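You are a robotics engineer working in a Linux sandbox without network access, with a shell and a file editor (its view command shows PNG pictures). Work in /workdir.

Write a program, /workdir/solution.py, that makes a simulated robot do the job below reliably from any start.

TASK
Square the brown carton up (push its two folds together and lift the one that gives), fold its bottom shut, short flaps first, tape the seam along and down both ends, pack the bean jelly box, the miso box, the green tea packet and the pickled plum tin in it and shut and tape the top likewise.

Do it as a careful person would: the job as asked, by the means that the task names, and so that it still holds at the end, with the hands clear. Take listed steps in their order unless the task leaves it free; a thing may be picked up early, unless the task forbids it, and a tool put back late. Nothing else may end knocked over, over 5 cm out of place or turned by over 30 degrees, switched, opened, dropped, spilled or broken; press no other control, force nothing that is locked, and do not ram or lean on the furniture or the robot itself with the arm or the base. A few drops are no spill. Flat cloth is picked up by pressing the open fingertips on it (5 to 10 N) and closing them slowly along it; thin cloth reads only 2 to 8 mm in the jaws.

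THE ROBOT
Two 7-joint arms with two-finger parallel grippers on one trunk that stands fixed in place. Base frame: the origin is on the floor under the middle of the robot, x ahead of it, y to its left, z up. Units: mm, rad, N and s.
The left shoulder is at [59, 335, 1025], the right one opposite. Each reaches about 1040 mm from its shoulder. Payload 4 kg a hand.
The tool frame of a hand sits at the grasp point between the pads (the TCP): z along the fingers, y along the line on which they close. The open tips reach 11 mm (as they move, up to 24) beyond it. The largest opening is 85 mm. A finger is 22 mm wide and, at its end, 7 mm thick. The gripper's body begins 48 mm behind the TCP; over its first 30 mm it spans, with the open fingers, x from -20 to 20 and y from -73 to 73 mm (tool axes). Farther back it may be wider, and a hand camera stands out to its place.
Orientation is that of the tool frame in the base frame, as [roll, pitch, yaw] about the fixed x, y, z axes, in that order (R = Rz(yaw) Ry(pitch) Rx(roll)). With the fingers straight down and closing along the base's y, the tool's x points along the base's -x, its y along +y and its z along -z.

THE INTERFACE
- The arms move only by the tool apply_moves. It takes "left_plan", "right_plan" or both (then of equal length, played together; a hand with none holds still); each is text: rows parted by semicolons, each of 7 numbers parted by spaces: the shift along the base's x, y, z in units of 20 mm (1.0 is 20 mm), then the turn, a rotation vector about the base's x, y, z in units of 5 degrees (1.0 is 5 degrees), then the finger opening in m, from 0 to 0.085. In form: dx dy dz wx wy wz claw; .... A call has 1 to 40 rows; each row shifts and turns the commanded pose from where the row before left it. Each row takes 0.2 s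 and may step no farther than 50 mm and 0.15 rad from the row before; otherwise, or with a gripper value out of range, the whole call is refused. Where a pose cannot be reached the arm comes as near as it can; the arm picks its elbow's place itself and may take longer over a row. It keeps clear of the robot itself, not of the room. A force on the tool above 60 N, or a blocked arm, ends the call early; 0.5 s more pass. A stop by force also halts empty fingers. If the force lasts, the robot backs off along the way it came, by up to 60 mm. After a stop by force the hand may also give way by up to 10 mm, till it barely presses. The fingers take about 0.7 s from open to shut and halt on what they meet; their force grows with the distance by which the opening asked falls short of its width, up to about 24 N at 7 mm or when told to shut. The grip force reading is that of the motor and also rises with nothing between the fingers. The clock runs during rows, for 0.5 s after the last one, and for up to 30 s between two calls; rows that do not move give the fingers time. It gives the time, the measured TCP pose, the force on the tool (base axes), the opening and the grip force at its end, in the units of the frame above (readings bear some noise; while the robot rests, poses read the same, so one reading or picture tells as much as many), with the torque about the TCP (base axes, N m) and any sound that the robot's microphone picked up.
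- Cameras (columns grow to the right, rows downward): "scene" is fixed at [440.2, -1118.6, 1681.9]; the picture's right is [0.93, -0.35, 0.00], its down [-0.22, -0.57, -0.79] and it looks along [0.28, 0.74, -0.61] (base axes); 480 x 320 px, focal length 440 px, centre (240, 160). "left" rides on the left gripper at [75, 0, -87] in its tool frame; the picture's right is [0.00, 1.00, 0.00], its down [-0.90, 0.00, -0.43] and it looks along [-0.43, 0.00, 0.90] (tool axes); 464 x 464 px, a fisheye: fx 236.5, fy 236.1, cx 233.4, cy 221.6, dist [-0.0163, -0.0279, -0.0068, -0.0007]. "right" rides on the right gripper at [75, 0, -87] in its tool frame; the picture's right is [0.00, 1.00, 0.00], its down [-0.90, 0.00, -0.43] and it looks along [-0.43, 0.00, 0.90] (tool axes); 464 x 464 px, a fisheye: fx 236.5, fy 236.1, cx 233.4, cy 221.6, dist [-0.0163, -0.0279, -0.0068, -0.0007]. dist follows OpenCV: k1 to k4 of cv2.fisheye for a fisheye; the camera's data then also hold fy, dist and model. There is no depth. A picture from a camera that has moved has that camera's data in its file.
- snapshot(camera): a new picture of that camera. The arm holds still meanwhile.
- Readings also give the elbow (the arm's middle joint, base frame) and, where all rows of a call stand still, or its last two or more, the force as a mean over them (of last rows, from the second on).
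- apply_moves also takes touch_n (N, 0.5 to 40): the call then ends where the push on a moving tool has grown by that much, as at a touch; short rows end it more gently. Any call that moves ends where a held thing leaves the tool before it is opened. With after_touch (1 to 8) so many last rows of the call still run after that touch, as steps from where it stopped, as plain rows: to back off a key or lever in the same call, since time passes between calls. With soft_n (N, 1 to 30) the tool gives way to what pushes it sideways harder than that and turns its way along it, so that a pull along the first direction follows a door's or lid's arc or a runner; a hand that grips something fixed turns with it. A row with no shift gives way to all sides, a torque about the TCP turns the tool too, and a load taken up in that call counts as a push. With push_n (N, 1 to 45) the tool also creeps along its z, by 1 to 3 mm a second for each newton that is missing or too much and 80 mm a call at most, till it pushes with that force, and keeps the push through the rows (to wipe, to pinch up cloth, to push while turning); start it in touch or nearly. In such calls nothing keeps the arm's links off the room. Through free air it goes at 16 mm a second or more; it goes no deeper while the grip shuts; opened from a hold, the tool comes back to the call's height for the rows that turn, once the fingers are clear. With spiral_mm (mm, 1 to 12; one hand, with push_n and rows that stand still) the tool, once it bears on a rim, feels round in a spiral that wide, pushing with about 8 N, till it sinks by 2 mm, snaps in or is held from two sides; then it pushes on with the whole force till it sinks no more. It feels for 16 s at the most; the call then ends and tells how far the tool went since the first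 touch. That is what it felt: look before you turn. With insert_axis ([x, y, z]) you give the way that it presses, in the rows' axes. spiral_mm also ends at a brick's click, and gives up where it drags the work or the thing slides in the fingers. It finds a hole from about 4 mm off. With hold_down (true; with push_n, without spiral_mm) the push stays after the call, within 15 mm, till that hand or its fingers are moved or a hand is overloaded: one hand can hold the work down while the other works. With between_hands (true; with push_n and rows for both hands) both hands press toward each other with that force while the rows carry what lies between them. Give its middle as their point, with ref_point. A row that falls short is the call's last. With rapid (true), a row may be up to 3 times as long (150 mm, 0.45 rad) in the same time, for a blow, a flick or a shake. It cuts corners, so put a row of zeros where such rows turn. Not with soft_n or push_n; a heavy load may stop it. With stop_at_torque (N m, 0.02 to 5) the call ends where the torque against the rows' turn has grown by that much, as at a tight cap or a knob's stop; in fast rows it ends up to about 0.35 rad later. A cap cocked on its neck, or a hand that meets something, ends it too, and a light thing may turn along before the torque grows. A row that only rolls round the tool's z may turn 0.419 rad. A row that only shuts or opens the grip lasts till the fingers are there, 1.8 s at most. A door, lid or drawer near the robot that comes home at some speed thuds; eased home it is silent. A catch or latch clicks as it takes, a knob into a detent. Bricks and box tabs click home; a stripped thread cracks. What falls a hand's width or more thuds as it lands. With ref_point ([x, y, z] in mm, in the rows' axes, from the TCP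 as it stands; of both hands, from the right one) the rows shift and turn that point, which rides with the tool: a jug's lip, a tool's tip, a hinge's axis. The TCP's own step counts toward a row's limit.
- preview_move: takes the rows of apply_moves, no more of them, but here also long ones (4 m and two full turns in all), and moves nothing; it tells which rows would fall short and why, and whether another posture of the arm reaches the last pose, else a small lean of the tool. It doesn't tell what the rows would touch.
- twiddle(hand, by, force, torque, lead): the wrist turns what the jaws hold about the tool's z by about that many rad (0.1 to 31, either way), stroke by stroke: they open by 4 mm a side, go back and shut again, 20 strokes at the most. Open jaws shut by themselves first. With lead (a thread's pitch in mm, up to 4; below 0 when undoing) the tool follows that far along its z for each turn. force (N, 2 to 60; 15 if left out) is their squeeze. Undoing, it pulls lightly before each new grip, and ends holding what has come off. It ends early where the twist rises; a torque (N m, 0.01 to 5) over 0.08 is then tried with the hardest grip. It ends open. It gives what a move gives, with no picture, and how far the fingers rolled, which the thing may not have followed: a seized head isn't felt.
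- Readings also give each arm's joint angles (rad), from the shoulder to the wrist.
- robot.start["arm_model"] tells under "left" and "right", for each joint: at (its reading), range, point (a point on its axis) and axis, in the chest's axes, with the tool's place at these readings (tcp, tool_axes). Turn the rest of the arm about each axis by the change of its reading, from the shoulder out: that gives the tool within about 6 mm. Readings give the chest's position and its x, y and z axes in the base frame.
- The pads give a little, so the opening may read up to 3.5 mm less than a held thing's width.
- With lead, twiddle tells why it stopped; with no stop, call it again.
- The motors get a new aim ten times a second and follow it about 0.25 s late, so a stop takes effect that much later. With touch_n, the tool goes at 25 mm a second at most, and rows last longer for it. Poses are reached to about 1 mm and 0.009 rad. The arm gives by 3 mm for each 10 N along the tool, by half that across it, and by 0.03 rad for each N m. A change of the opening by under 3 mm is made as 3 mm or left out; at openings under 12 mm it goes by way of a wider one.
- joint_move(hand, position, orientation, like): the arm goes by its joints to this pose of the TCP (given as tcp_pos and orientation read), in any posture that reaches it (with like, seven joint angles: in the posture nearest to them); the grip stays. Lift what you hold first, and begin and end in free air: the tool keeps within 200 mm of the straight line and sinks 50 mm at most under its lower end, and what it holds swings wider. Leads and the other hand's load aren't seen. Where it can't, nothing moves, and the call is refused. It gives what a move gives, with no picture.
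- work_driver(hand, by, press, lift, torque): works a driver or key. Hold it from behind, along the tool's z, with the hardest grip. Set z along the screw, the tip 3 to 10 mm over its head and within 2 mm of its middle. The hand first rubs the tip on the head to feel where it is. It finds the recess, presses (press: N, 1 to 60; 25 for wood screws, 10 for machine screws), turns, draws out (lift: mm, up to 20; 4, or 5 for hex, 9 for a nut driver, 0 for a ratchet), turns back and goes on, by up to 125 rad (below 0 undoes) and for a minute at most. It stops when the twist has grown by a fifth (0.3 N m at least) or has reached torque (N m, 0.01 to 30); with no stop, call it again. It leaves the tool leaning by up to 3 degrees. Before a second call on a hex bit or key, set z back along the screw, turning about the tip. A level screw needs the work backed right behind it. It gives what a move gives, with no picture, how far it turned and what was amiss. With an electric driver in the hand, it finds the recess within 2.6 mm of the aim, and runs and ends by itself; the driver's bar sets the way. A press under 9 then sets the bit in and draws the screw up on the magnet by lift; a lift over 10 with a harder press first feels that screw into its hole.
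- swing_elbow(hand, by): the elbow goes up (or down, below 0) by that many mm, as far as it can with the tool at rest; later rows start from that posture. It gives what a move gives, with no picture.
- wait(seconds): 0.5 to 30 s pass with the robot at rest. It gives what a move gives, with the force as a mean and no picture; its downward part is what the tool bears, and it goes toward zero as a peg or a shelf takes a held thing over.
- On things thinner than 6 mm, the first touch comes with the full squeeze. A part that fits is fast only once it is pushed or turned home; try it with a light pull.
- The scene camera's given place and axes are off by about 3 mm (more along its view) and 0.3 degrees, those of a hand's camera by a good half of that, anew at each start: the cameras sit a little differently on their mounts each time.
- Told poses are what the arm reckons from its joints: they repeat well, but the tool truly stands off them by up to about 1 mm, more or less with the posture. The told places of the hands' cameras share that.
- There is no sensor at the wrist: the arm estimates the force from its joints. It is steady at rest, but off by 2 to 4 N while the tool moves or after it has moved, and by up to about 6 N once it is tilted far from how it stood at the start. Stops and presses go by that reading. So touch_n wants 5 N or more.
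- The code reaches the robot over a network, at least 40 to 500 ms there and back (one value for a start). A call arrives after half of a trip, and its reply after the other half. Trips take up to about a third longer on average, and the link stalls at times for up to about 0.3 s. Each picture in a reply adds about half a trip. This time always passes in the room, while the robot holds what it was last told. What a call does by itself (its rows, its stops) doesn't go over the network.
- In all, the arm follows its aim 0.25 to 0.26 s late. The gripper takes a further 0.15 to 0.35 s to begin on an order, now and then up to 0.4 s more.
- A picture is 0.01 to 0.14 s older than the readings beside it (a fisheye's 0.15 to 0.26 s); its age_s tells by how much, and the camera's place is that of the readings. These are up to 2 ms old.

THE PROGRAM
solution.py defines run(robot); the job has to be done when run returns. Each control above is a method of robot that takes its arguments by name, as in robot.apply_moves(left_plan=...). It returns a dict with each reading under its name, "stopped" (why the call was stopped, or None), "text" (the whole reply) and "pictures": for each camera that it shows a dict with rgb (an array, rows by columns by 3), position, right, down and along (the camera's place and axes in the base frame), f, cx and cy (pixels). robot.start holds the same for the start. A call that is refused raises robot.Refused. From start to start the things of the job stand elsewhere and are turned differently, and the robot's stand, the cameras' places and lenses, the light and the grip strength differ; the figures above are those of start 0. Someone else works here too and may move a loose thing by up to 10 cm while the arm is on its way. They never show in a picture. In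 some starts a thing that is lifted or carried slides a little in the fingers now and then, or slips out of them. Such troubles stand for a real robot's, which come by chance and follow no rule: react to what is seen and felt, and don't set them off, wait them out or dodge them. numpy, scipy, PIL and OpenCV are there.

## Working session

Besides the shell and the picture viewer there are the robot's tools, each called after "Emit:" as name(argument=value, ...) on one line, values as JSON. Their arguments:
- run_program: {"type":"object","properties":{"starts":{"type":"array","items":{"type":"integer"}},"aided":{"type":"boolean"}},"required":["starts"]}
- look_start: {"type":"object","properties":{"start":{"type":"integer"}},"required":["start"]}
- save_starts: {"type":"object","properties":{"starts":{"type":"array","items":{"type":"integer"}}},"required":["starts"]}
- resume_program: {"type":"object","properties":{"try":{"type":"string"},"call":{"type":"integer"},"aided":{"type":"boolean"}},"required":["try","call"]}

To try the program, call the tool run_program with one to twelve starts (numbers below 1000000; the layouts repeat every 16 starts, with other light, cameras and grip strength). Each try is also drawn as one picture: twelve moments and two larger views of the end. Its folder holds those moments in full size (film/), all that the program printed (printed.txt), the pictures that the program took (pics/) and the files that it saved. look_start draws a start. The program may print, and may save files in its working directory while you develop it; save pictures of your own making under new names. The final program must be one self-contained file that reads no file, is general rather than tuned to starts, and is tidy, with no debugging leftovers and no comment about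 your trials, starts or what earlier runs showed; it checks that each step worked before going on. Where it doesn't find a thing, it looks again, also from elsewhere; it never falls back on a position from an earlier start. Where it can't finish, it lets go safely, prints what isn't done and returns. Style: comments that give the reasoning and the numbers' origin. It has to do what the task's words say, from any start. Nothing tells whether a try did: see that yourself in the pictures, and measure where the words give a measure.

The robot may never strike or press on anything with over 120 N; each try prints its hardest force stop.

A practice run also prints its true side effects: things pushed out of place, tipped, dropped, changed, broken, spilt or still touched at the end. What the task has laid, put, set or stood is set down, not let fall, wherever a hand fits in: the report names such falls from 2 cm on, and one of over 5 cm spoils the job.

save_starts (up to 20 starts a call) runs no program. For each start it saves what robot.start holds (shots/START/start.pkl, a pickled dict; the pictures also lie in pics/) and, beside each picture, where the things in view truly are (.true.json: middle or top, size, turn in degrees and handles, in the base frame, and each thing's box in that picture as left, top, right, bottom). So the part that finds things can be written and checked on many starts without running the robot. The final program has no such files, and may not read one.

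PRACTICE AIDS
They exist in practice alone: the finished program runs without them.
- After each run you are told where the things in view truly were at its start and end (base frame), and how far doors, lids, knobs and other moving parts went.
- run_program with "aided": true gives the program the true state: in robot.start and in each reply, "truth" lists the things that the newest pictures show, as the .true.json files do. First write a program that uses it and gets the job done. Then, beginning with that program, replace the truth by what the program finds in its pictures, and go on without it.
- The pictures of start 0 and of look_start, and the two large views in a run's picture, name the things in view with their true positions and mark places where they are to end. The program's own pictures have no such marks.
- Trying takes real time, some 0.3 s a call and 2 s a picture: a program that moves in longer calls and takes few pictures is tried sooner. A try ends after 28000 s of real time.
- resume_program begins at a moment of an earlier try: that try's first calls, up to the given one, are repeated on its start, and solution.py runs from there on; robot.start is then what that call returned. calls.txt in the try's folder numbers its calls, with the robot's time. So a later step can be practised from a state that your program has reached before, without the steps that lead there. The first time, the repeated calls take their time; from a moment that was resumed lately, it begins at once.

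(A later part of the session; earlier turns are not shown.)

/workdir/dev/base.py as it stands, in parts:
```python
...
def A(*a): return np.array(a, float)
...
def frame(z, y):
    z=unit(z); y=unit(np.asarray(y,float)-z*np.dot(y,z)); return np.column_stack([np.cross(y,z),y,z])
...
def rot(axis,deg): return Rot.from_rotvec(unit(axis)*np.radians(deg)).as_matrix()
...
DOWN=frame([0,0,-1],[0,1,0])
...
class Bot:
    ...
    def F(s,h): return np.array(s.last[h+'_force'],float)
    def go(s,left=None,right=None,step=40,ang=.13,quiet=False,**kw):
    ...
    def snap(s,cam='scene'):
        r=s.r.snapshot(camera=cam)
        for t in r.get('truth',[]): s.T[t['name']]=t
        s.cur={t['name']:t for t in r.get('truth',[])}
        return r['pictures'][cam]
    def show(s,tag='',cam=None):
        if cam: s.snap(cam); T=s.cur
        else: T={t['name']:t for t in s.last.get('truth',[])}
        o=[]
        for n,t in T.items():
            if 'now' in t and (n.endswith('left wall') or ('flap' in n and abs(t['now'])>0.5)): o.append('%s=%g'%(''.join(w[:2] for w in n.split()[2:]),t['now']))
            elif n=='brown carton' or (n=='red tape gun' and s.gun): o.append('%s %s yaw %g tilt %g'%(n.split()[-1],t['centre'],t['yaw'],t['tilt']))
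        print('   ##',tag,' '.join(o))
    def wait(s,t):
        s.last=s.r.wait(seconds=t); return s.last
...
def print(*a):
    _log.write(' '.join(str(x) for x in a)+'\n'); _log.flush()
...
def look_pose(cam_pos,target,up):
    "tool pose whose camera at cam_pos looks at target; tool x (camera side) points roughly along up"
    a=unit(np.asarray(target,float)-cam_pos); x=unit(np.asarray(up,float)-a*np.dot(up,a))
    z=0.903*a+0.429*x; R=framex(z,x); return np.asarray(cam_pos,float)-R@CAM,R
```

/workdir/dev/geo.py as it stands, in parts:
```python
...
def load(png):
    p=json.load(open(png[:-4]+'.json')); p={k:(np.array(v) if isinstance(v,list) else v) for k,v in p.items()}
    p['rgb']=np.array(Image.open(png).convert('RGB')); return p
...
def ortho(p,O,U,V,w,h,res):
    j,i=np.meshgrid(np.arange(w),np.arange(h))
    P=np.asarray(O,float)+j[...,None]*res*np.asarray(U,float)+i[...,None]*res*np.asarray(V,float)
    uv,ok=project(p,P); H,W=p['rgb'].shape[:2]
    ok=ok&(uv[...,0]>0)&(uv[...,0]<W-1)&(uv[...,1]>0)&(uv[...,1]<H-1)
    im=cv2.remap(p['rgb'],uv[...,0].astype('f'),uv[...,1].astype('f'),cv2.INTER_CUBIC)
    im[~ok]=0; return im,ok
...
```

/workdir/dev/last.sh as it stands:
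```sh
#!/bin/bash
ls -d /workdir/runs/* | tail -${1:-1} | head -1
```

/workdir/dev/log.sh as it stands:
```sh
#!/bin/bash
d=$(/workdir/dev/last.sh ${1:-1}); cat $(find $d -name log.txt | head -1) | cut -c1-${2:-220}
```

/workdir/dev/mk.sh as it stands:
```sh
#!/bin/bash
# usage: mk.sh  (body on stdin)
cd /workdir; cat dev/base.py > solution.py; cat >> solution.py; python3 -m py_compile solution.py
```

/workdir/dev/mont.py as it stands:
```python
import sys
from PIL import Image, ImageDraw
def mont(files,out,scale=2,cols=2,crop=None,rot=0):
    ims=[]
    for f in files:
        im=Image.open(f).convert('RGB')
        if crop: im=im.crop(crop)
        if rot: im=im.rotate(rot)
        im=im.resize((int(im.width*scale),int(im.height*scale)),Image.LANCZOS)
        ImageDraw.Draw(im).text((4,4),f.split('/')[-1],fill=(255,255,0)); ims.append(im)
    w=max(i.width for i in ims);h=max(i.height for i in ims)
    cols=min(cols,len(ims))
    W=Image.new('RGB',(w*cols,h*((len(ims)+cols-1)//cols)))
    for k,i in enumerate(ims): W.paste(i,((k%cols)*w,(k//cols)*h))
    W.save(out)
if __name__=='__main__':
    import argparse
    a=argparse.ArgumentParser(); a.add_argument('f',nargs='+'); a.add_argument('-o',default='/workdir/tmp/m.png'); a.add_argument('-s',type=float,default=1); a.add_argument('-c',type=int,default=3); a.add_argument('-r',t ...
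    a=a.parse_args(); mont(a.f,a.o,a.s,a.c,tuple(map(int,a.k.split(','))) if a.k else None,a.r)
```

View /workdir/tmp/m.png

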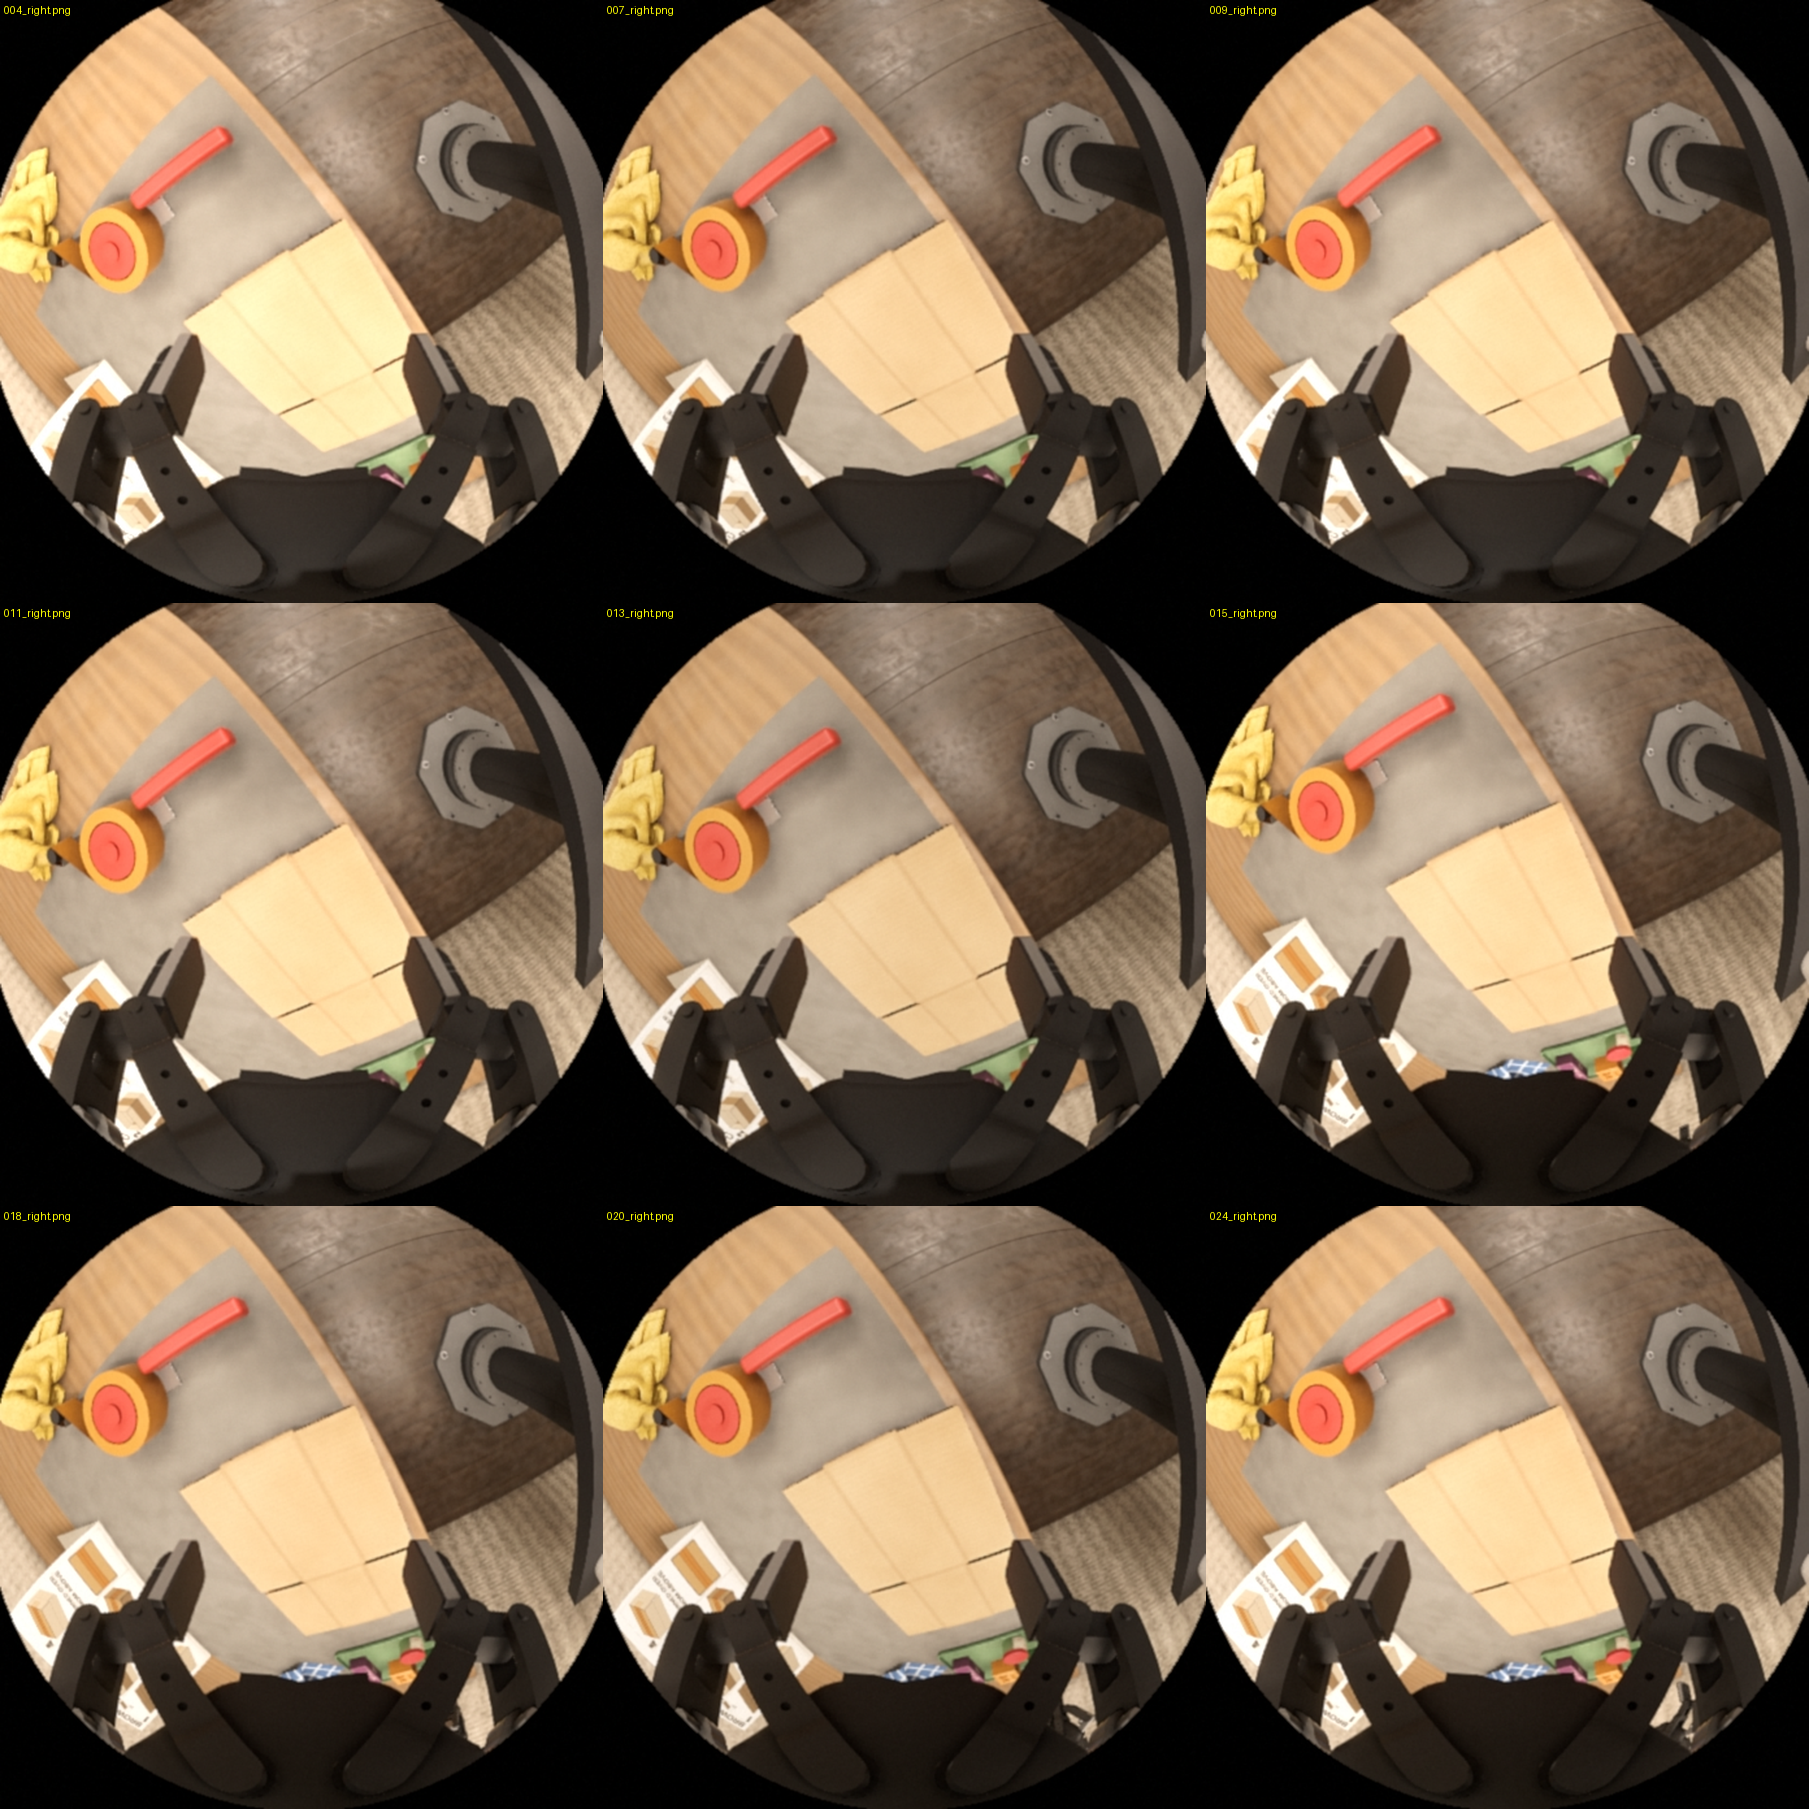

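```bash
cd /workdir; dev/mk.sh <<'EOF'
def run(robot):
    b=Bot(robot); b.gun=True
    b.go(right=(A(560,-400,1000),rot(Z,-80)@DOWN,85))
    b.go(right=(A(600,-440,1000),rot(Z,-170)@rot(Y,20)@DOWN,85))
    def cam(c,t,up,tilt=0):
        p,R=look_pose(A(*c),A(*t),A(*up)); b.go(right=(p,R)); b.show('','right')
    cam((720,-440,1000),(740,-440,770),(1,0.1,0))
    cam((835,-450,935),(845,-450,770),(1,0.1,0))
    cam((800,-400,950),(845,-450,770),(1,0.3,0))
    cam((780,-530,950),(845,-450,770),(1,0.3,0))
    cam((640,-440,960),(640,-440,770),(1,0.1,0))
    # show the hands to each other
    b.go(right=(A(550,-300,1000),rot(Z,-90)@DOWN))
    b.go(right=(A(550,-300,1000),DOWN))
    b.go(right=look_pose(A(550,-150,1000),A(550,130,1000),-X),left=(A(550,130,930),DOWN,0))
    b.snap('right')
    b.go(left=(A(550,130,930),rot(Z,90)@DOWN,0)); b.snap('right')
    b.go(left=(None,None,85)); b.wait(1); b.snap('right')
    b.go(left=(A(550,130,930),rot(Z,180)@DOWN,85)); b.snap('right')
EOF
```

```text
(no output)
```

Emit:
run_program(starts=[4], aided=true)

```text
start 4: the program ran to its end; ended at 36 s after 23 calls; force stops 0; side effects: none; picture: runs/009_start4/film.png
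truly, at the start (base frame, mm): brown carton middle [657.0, -30.0, 742.0], turned -94.0 degrees; bean jelly box middle [741.0, 259.0, 758.0], turned -91.0 degrees; brown carton inside top [613.0, -27.0, 818.0], turned -94.0 degrees; miso box middle [664.0, 301.0, 764.0], turned -91.0 degrees; green tea packet middle [582.0, 302.0, 762.0], turned -91.0 degrees; pickled plum tin middle [618.0, 205.0, 765.0], turned -91.0 degrees; brown carton back bottom flap middle [558.0, -173.0, 751.0], turned to 0.0 degrees (shut 90.0, open 0.0); brown carton front bottom flap middle [569.0, -24.0, 742.0], turned to 0.0 degrees (shut 90.0, open 0.0); brown carton back wall middle [647.0, -180.0, 751.0], turned to 178.0 degrees (shut 90.0, open 0.0); green tray middle [659.0, 261.0, 747.0], turned -91.0 degrees; brown carton left bottom flap middle [575.0, 11.0, 748.0], turned to 0.0 degrees (shut 90.0, open 0.0); brown carton left wall middle [660.0, 5.0, 748.0], turned to 2.0 degrees (shut 90.0, open 0.0); brown carton back top flap middle [735.0, -186.0, 751.0], turned to 0.0 degrees (shut 90.0, open 0.0); brown carton front top flap middle [746.0, -36.0, 742.0], turned to 0.0 degrees (shut 90.0, open 0.0); brown carton left top flap middle [745.0, -1.0, 748.0], turned to 0.0 degrees (shut 90.0, open 0.0); red tape gun middle [705.0, -434.0, 769.0], turned -8.0 degrees
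truly, at the end (base frame, mm): brown carton middle [657.0, -30.0, 742.0], turned -94.0 degrees; bean jelly box middle [741.0, 259.0, 758.0], turned -91.0 degrees; brown carton inside top [613.0, -27.0, 818.0], turned -94.0 degrees; miso box middle [664.0, 301.0, 764.0], turned -91.0 degrees; green tea packet middle [582.0, 302.0, 762.0], turned -91.0 degrees; pickled plum tin middle [618.0, 205.0, 765.0], turned -91.0 degrees; brown carton left bottom flap middle [575.0, 11.0, 748.0], turned to 0.0 degrees (shut 90.0, open 0.0); brown carton front bottom flap middle [569.0, -24.0, 742.0], turned to 0.0 degrees (shut 90.0, open 0.0); brown carton left wall middle [660.0, 5.0, 748.0], turned to 2.0 degrees (shut 90.0, open 0.0); green tray middle [659.0, 261.0, 747.0], turned -91.0 degrees; brown carton back bottom flap middle [558.0, -173.0, 751.0], turned to 0.0 degrees (shut 90.0, open 0.0); brown carton back wall middle [647.0, -180.0, 751.0], turned to 178.0 degrees (shut 90.0, open 0.0); brown carton left top flap middle [745.0, -1.0, 748.0], turned to 0.0 degrees (shut 90.0, open 0.0); brown carton back top flap middle [735.0, -186.0, 751.0], turned to 0.0 degrees (shut 90.0, open 0.0); tea towel middle [896.0, 333.0, 757.0], its own corners [[934.0, 461.0, 741.0], [906.0, 367.0, 741.0], [786.0, 240.0, 741.0], [999.0, 277.0, 741.0]], 30% lying open
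truly, parts that move: brown carton back bottom flap turns from 90 (shut) to 0 (open) degrees: 0 at the start, 0 to 0 on the way, 0 at the end; brown carton front bottom flap turns from 90 (shut) to 0 (open) degrees: 0 at the start, 0 to 0 on the way, 0 at the end; brown carton back wall turns from 90 (shut) to 0 (open) degrees: 178 at the start, 178 to 178 on the way, 178 at the end; brown carton left bottom flap turns from 90 (shut) to 0 (open) degrees: 0 at the start, 0 to 0 on the way, 0 at the end; brown carton left wall turns from 90 (shut) to 0 (open) degrees: 2 at the start, 2 to 2 on the way, 2 at the end; brown carton back top flap turns from 90 (shut) to 0 (open) degrees: 0 at the start, 0 to 0 on the way, 0 at the end; brown carton front top flap turns from 90 (shut) to 0 (open) degrees: 0 at the start, 0 to 0 on the way, 0 at the end; brown carton left top flap turns from 90 (shut) to 0 (open) degrees: 0 at the start, 0 to 0 on the way, 0 at the end
```

```bash
cd /workdir; dev/log.sh | grep -v '##'; python3 dev/mont.py $(ls $(dev/last.sh)/pics/*.png | tail -9) -s 1.3 -c 3
```

```text
  2.8 R [ 560. -400. 1000.] err [ 0.7  0.3 -0.1] 0.3deg F [-0.2 -0.1 -0.4] gap 85.1 0.0 
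  6.1 R [ 600. -440. 1000.] err [1.  0.4 0.3] 0.4deg F [-1.1  0.   0. ] gap 85.1 0.0 
  7.5 R [ 699.5 -443.   887. ] err [ 1.1 -0.6  1. ] 0.2deg F [-0.9 -0.6 -0.4] gap 85.1 0.1 
  9.1 R [ 811.5 -453.   822.6] err [ 0.9 -0.2  1. ] 0.2deg F [-1.5 -0.6  0.8] gap 85.1 0.0 
 10.7 R [ 797.6 -438.9  841.9] err [ 0.4  0.1 -0. ] 0.2deg F [-1.4 -0.7 -0.9] gap 85.1 0.0 
 13.5 R [ 787.1 -491.6  842. ] err [ 0.4  0.4 -0.2] 0.1deg F [-3.5 -0.9  0.6] gap 85.1 0.0 
 15.3 R [ 609.7 -443.   849.2] err [ 0.2 -1.   1. ] 0.6deg F [-0.2 -1.   0.8] gap 85.1 0.0 
 18.6 R [ 550. -300. 1000.] err [-0.3 -0.5  0.7] 0.1deg F [ 0.1 -0.6 -0.7] gap 85.1 0.1 
 21.8 R [ 550. -300. 1000.] err [ 0.3 -0.5  0.6] 0.3deg F [-0.9 -1.  -0.7] gap 85.1 0.0 
 25.8 L [550. 130. 930.] err [-0.1  0.4  0.4] 0.2deg F [-0.2  0.7 -0.4] gap 0.0 19.6 
 25.8 R [ 580.4  -39.2 1000. ] err [-0.6 -0.4 -0.2] 0.4deg F [-3.8 -3.5  1.1] gap 85.1 0.0 
 29.2 L [550. 130. 930.] err [ 0.3 -0.1  0.1] 0.3deg F [-0.6 -0.2  0.1] gap 0.0 19.7 
 31.2 L [550. 130. 930.] err [0.3 0.1 0.2] 0.2deg F [-0.6  0.   0. ] gap 84.8 0.1 
 36.3 L [550. 130. 930.] err [-0.1  0.   0.5] 0.2deg F [-1.   0.1  0.1] gap 84.8 0.0 
```

View /workdir/tmp/m.png

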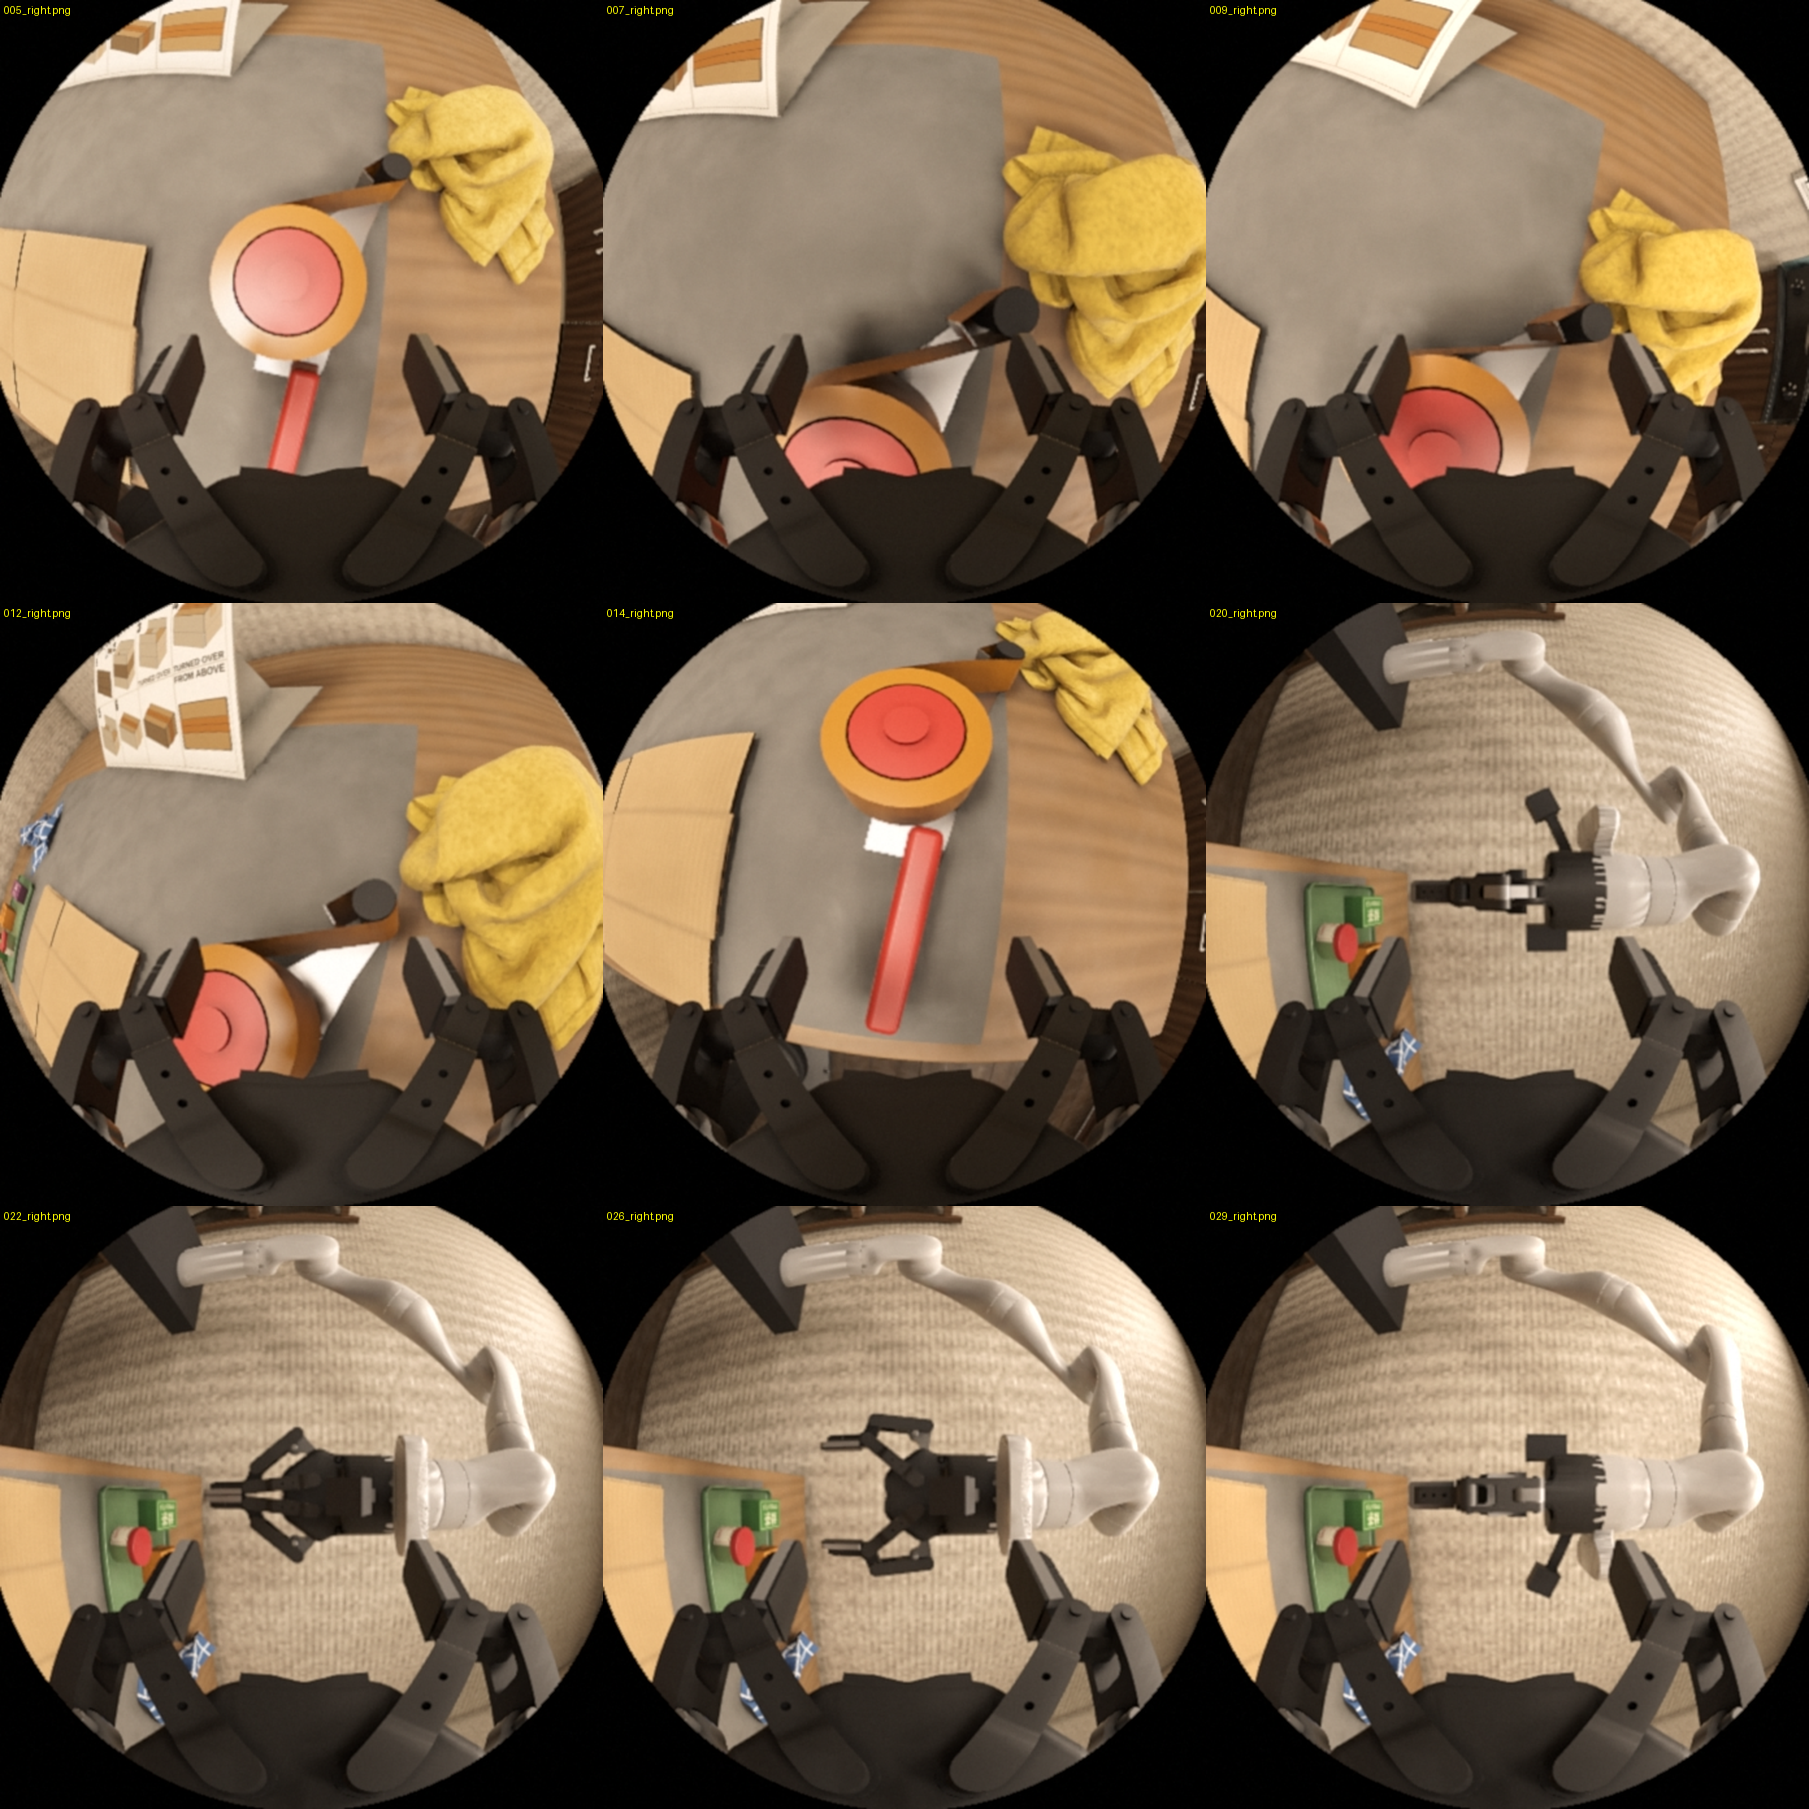

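```bash
cd /workdir; cat > tmp/a.py <<'EOF'
import sys; sys.path.insert(0,'dev')
from geo import *
def grid(im,res,u0,v0,step=20,su=1,sv=1):
    im=im.copy(); H,W=im.shape[:2]
    for k in range(-400,401,step):
        x=int(round((k-u0)/res*su))
        if 0<=x<W: im[:,x]=im[:,x]*.7+np.array([0,255,255])*.3; cv2.putText(im,str(k),(x+1,10),0,.35,(0,255,255))
        y=int(round((k-v0)/res*sv))
        if 0<=y<H: im[y]=im[y]*.7+np.array([0,255,255])*.3; cv2.putText(im,str(k),(0,y-1),0,.35,(0,255,255))
    return im
d='runs/009_start4/pics/'
a=np.radians(-8); U=np.array([np.cos(a),np.sin(a),0]); V=np.array([-np.sin(a),np.cos(a),0]); C=np.array([705,-434,0.])
ims=[]
for f,z,u0,v0,w,h,res in(('005',794,-170,80,900,420,.4),('014',783,-170,80,900,420,.4)):
    p=load(d+f+'_right.png'); im,_=ortho(p,C+U*u0+V*v0+[0,0,z],U,-V,w,h,res); ims.append(grid(im,res,u0,v0,20,1,-1))
top=np.hstack(ims); ims=[]
for f in('007','009','012'):
    p=load(d+f+'_right.png'); im,_=ortho(p,C+U*70+V*30+[0,0,794],U,-V,600,600,.18); ims.append(grid(im,.18,70,30,10,1,-1))
mid=np.hstack(ims); ims=[]
for f,y in(('020',130),('022',130),('026',130)):
    p=load(d+f+'_right.png'); im,_=ortho(p,[550-120,y,930-40],[0,0,1],[1,0,0],600,400,.6); ims.append(grid(im,.6,-40,-120,20))
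Image.fromarray(np.vstack([top,mid,np.hstack(ims)])).save('tmp/m.png')
EOF
python3 tmp/a.py
```

```text
(no output)
```

View /workdir/tmp/m.png

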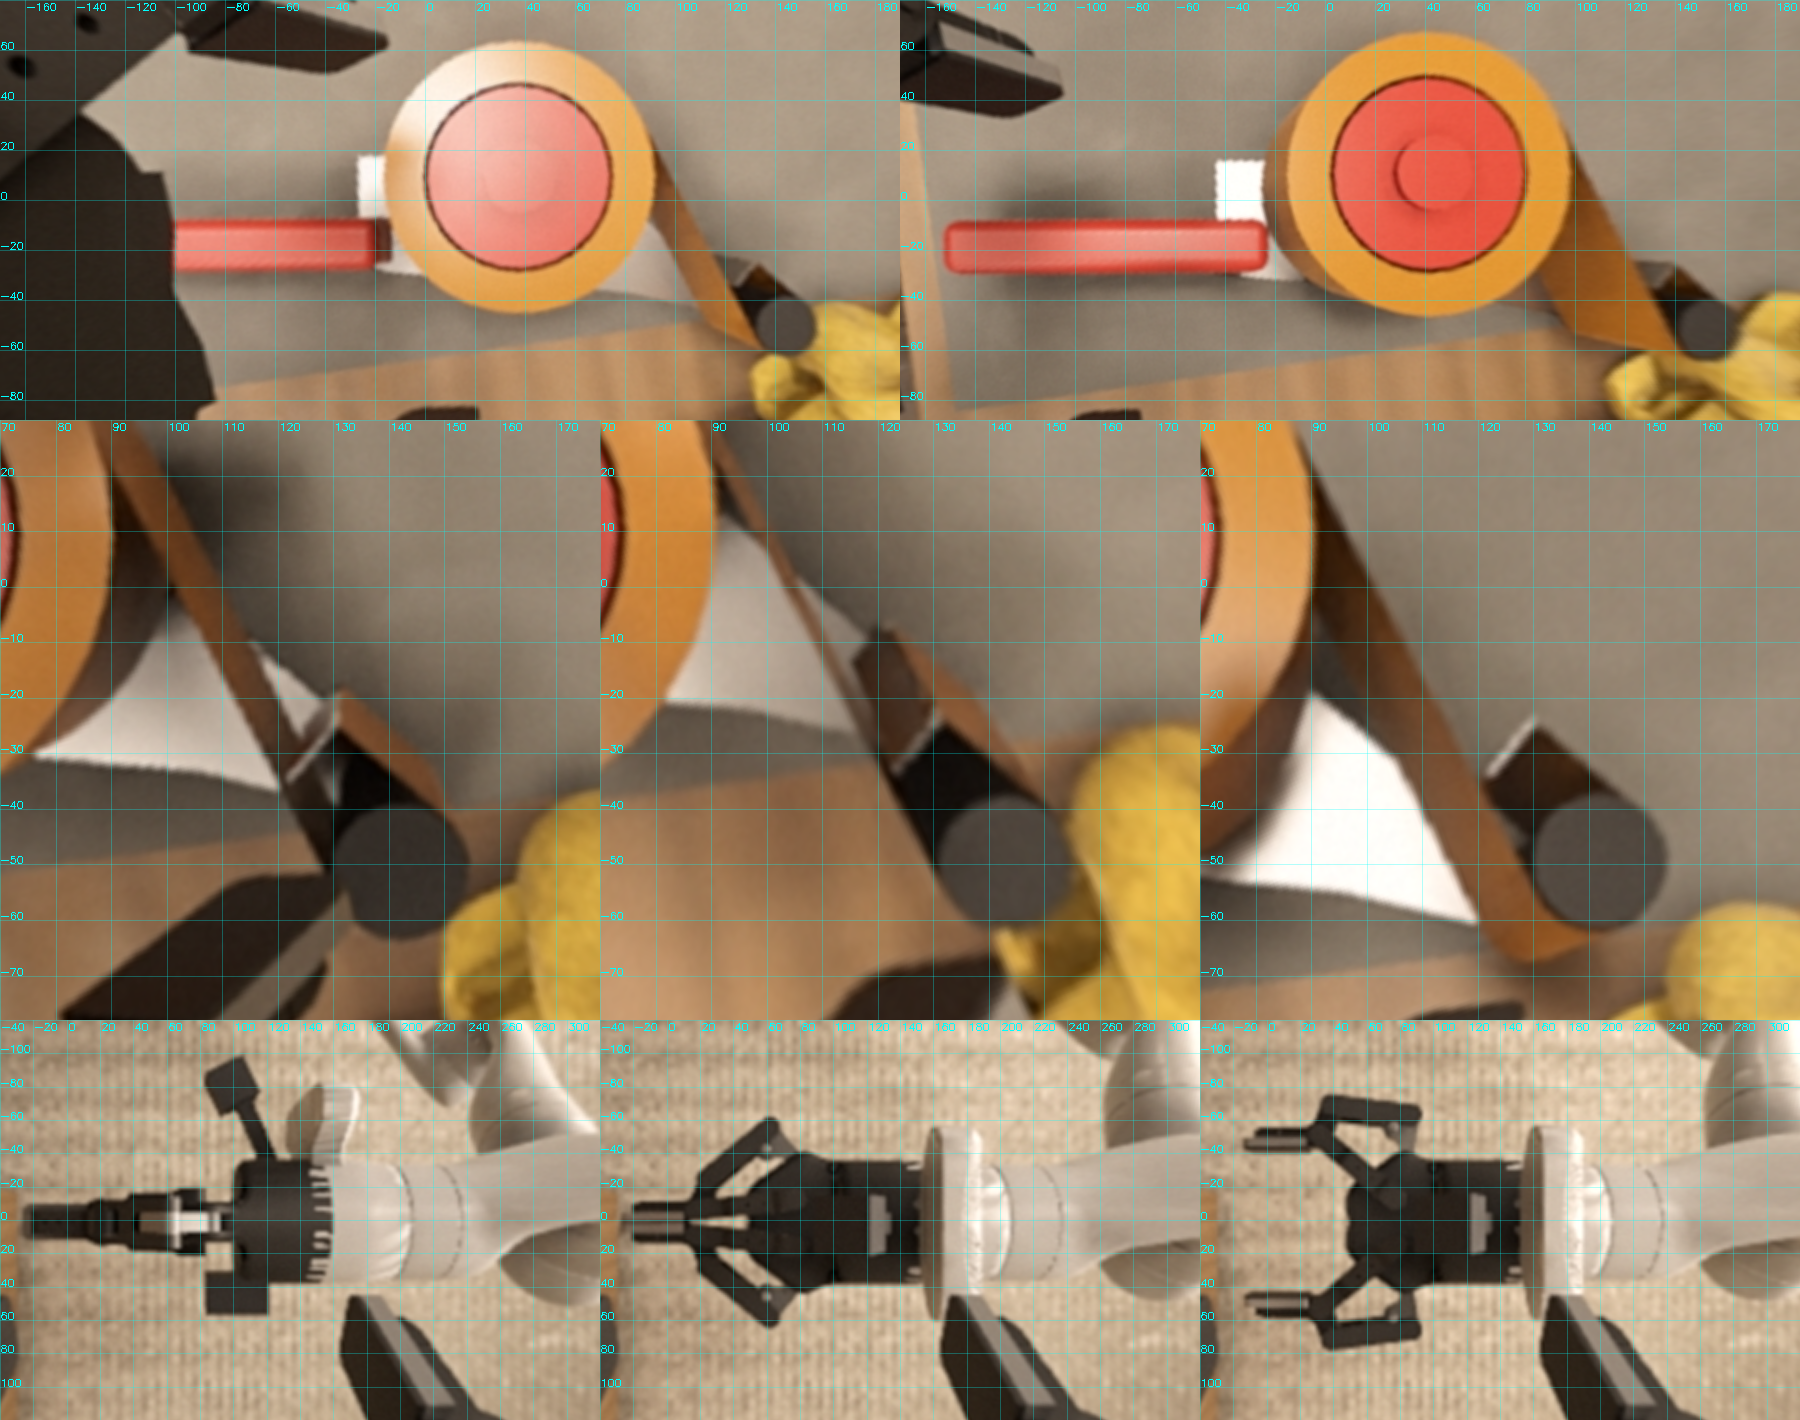

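```bash
cd /workdir
cat >> dev/base.py <<'EOF'
ROLLER=A(142,-50.5,0)
def gun_grip(a,U=-60):
    "tool pose in the gun's frame"
    c,s=np.cos(np.radians(a)),np.sin(np.radians(a))
    return A(U,-18,0),frame([c,0,-s],[0,-1,0])
def gun_tool(grip,roller,s,lean):
    "tool pose for roller centre, travel direction s, handle leaning toward s by lean"
    c,sn=np.cos(np.radians(lean)),np.sin(np.radians(lean))
    U=-Z*c-s*sn; V=-s*c+Z*sn; G=np.column_stack([U,V,np.cross(U,V)])
    return np.asarray(roller,float)+G@(grip[0]-ROLLER),G@grip[1]
def pick_gun(b,a=45,U=-60):
    t=b.T['red tape gun']; G=rot(Z,t['yaw']); O=A(*t['centre']); grip=gun_grip(a,U)
    p,R=O+G@grip[0],G@grip[1]
    b.go(right=[(A(p[0]-30,p[1],950),rot(Z,-90)@DOWN,60),(p+Z*100-R[:,2]*30,R),(p-R[:,2]*30,R)])
    b.go(right=(p,R),step=10); b.go(right=[(None,None,0)]*3); b.show('grip','right')
    b.go(right=(p+Z*30,R),step=5); b.wait(1); print(b.F('right'),b.last['right_wrist_torque']); b.show('lifted','right')
    return grip,p,R
EOF
dev/mk.sh <<'EOF'
def run(robot):
    b=Bot(robot); b.gun=True; b.snap('scene'); b.snap('right')
    grip,p,R=pick_gun(b)
    b.go(right=(p+Z*200,R))
    s=-X
    b.go(right=gun_tool(grip,A(740,-200,830),s,30),step=25,ang=.08); b.show('up','right'); print(b.last['text'])
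    b.go(left=(A(660,30,800),DOWN,0)); b.go(left=(A(660,30,764),),step=10)
    b.go(right=gun_tool(grip,A(740,-200,775),s,30),step=20)
    b.go(right=gun_tool(grip,A(740,-200,750),s,30),step=3,touch_n=5); b.show('touch','right')
    z=b.cmd['right'][0][2]-gun_tool(grip,A(740,-200,0),s,30)[0][2]; print('z',z)
    for x in (740,720,690,650,620):
        b.go(right=gun_tool(grip,A(x,-200,z-4),s,30),step=8); print(b.last['right_wrist_torque']); b.show(x)
    b.snap('right'); b.snap('scene'); b.snap('left'); print(b.last['text'])
EOF
```

```text
(no output)
```

Emit:
run_program(starts=[4], aided=true)

```text
start 4: the program ran to its end; ended at 38 s after 25 calls; force stops 0; side effects: carton left is still touched; tape gun is still touched; picture: runs/010_start4/film.png
truly, at the start (base frame, mm): brown carton middle [657.0, -30.0, 742.0], turned -94.0 degrees; bean jelly box middle [741.0, 259.0, 758.0], turned -91.0 degrees; brown carton inside top [613.0, -27.0, 818.0], turned -94.0 degrees; miso box middle [664.0, 301.0, 764.0], turned -91.0 degrees; green tea packet middle [582.0, 302.0, 762.0], turned -91.0 degrees; pickled plum tin middle [618.0, 205.0, 765.0], turned -91.0 degrees; brown carton back bottom flap middle [558.0, -173.0, 751.0], turned to 0.0 degrees (shut 90.0, open 0.0); brown carton front bottom flap middle [569.0, -24.0, 742.0], turned to 0.0 degrees (shut 90.0, open 0.0); brown carton back wall middle [647.0, -180.0, 751.0], turned to 178.0 degrees (shut 90.0, open 0.0); green tray middle [659.0, 261.0, 747.0], turned -91.0 degrees; brown carton left bottom flap middle [575.0, 11.0, 748.0], turned to 0.0 degrees (shut 90.0, open 0.0); brown carton left wall middle [660.0, 5.0, 748.0], turned to 2.0 degrees (shut 90.0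, open 0.0); brown carton back top flap middle [735.0, -186.0, 751.0], turned to 0.0 degrees (shut 90.0, open 0.0); brown carton front top flap middle [746.0, -36.0, 742.0], turned to 0.0 degrees (shut 90.0, open 0.0); brown carton left top flap middle [745.0, -1.0, 748.0], turned to 0.0 degrees (shut 90.0, open 0.0); red tape gun middle [705.0, -434.0, 769.0], turned -8.0 degrees
truly, at the end (base frame, mm): bean jelly box middle [741.0, 259.0, 758.0], turned -91.0 degrees; brown carton inside top [613.0, -27.0, 819.0], turned -94.0 degrees; miso box middle [664.0, 301.0, 764.0], turned -91.0 degrees; green tea packet middle [582.0, 302.0, 762.0], turned -91.0 degrees; pickled plum tin middle [618.0, 205.0, 765.0], turned -91.0 degrees; brown carton left wall middle [660.0, 5.0, 749.0], turned to 2.0 degrees (shut 90.0, open 0.0); red tape gun middle [593.0, -199.0, 911.0], turned 1.0 degrees; brown carton left bottom flap middle [576.0, 11.0, 749.0], turned to 0.0 degrees (shut 90.0, open 0.0); brown carton left top flap middle [745.0, -1.0, 749.0], turned to 0.0 degrees (shut 90.0, open 0.0); brown carton front bottom flap middle [569.0, -24.0, 742.0], turned to 0.0 degrees (shut 90.0, open 0.0); brown carton front top flap middle [746.0, -37.0, 742.0], turned to 0.0 degrees (shut 90.0, open 0.0); brown carton back bottom flap middle [558.0, -173.0, 751.0], turned to 0.0 degrees (shut 90.0, open 0.0); brown carton right bottom flap middle [560.0, -209.0, 744.0], turned to -0.0 degrees (shut 90.0, open 0.0); brown carton back wall middle [647.0, -180.0, 751.0], turned to 178.0 degrees (shut 90.0, open 0.0); brown carton back top flap middle [736.0, -186.0, 750.0], turned to 0.4 degrees (shut 90.0, open 0.0); brown carton right wall middle [644.0, -215.0, 744.0],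 turned to 2.0 degrees (shut 90.0, open 0.0)
truly, parts that move: brown carton back bottom flap turns from 90 (shut) to 0 (open) degrees: 0 at the start, 0 to 0 on the way, 0 at the end; brown carton front bottom flap turns from 90 (shut) to 0 (open) degrees: 0 at the start, 0 to 0 on the way, 0 at the end; brown carton back wall turns from 90 (shut) to 0 (open) degrees: 178 at the start, 178 to 178 on the way, 178 at the end; brown carton left bottom flap turns from 90 (shut) to 0 (open) degrees: 0 at the start, 0 to 0 on the way, 0 at the end; brown carton left wall turns from 90 (shut) to 0 (open) degrees: 2 at the start, 2 to 2 on the way, 2 at the end; brown carton back top flap turns from 90 (shut) to 0 (open) degrees: 0 at the start, 0 to 0.5 on the way, 0.4 at the end; brown carton front top flap turns from 90 (shut) to 0 (open) degrees: 0 at the start, 0 to 0 on the way, 0 at the end; brown carton left top flap turns from 90 (shut) to 0 (open) degrees: 0 at the start, 0 to 0 on the way, 0 at the end
```

```bash
cd /workdir; dev/log.sh | grep -v -E '^(left_|chest|right_(tcp|ori|elb|fing))' ; python3 dev/mont.py $(ls $(dev/last.sh)/pics/*.png | tail -6) -s 1.3 -c 3
```

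```text
  7.2 R [ 622.1 -440.5  790.2] err [-0.3  1.  -0. ] 0.1deg F [-0.3 -0.3 -0.1] gap 60.5 0.1 
  8.4 R [ 643.1 -443.5  769. ] err [-0.7  0.3 -0.6] 0.2deg F [-1.1 -0.7  0.4] gap 60.5 0.1 
 10.4 R [ 643.1 -443.5  769. ] err [-0.7  0.1 -0.3] 0.1deg F [-0.8 -1.2  0.9] gap 22.4 24.8 
   ## grip carton [657.0, -30.0, 742.0] yaw -94 tilt 0 gun [704.0, -434.0, 769.0] yaw -8 tilt 0
 12.4 R [ 643.1 -443.5  799. ] err [ 0.   0.3 -0.5] 0.1deg F [-1.6 -1.  -4.7] gap 22.4 24.4 
[-1.6 -1.  -4.8] [0.07, 0.21, 0.26]
   ## lifted carton [657.0, -30.0, 742.0] yaw -94 tilt 0 gun [705.0, -434.0, 799.0] yaw -8 tilt 0
 18.1 R [ 643.1 -443.5  969. ] err [-1.1 -0.3 -1. ] 0.2deg F [-1.4 -0.8 -4.1] gap 22.4 24.5 
 23.4 R [ 667.1 -200.  1021.2] err [-1.5  0.1  0.2] 0.3deg F [-3.1 -0.8 -3.4] gap 22.4 24.6 
   ## up carton [657.0, -30.0, 742.0] yaw -94 tilt 0 gun [710.0, -199.0, 978.0] yaw 1 tilt 90 lewa=2
clock: 23.4
right_force: [-3.1, -0.8, -3.4]
right_wrist_torque: [-0.05, 0.11, -0.34]
right_joint angles: [-0.112, 0.592, 0.112, 1.531, -1.138, 1.087, -0.539]
right joints allow a turn about the tool's z of: [2.443, -5.236]
 26.3 L [660.  30. 800.] err [-1.  -0.5 -1. ] 0.1deg F [-1.2 -0.7 -1. ] gap 0.0 20.5 
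 27.8 L [660.  30. 764.] err [ 0.3 -0.1  8.7] 0.2deg F [-6.1  2.  13.9] gap 0.0 15.1 
 29.0 R [ 667.1 -200.   966.2] err [-1.5  0.2  0.8] 0.2deg F [-4.  -1.1 -3.4] gap 22.4 24.5 
 31.1 R [ 667.1 -200.   941.2] err [-1.1  0.6 13.8] 0.6deg F [-3.6 -0.9 -0.3] gap 22.4 24.7 stopped in row 7 (right hand): the force on the tool changed by as much as was asked
   ## touch carton [658.0, -30.0, 742.0] yaw -94 tilt 0 lewa=2 gun [711.0, -199.0, 912.0] yaw 0 tilt 90
z 763.8128684355434
 32.1 R [ 667.1 -200.   951. ] err [ 0.4 -0.7  3.7] 0.7deg F [-4.3 -1.1  4.9] gap 22.4 25.1 
[-0.15, -0.25, -0.24]
   ## 740 carton [658.0, -30.0, 742.0] yaw -94 tilt 0 lewa=2 gun [712.0, -200.0, 911.0] yaw 1 tilt 90
 33.3 R [ 647.1 -200.   951. ] err [-0.  -0.2  3.5] 1.0deg F [-1.3 -1.   3.9] gap 22.4 24.4 
[0.05, -0.42, -0.13]
   ## 720 carton [658.0, -30.0, 742.0] yaw -94 tilt 0 lewa=2 gun [693.0, -199.0, 911.0] yaw 1 tilt 90
 34.7 R [ 617.1 -200.   951. ] err [ 0.7 -0.6  3.1] 1.0deg F [-1.9 -0.9  3.6] gap 22.4 25.0 
[0.03, -0.53, -0.11]
   ## 690 carton [658.0, -30.0, 742.0] yaw -94 tilt 0 lewa=2 gun [664.0, -200.0, 911.0] yaw 1 tilt 90
 36.3 R [ 577.1 -200.   951. ] err [0.7 0.  3.3] 1.0deg F [-2.3 -0.3  2.7] gap 22.4 24.7 
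[-0.19, -0.44, -0.1]
   ## 650 carton [658.0, -30.0, 742.0] yaw -94 tilt 0 lewa=2 gun [623.0, -199.0, 911.0] yaw 1 tilt 90
 37.8 R [ 547.1 -200.   951. ] err [ 0.3 -0.3  3.3] 1.0deg F [-2.3 -0.5  4. ] gap 22.4 24.7 
[-0.11, -0.48, -0.33]
   ## 620 carton [658.0, -30.0, 742.0] yaw -94 tilt 0 lewa=2 gun [593.0, -199.0, 911.0] yaw 1 tilt 90
clock: 37.8
right_force: [-2.3, -0.5, 4.0]
right_wrist_torque: [-0.11, -0.48, -0.33]
right_joint angles: [-0.211, 0.497, 0.038, 2.011, -1.311, 0.953, -0.096]
right joints allow a turn about the tool's z of: [2.967, -5.411]
```

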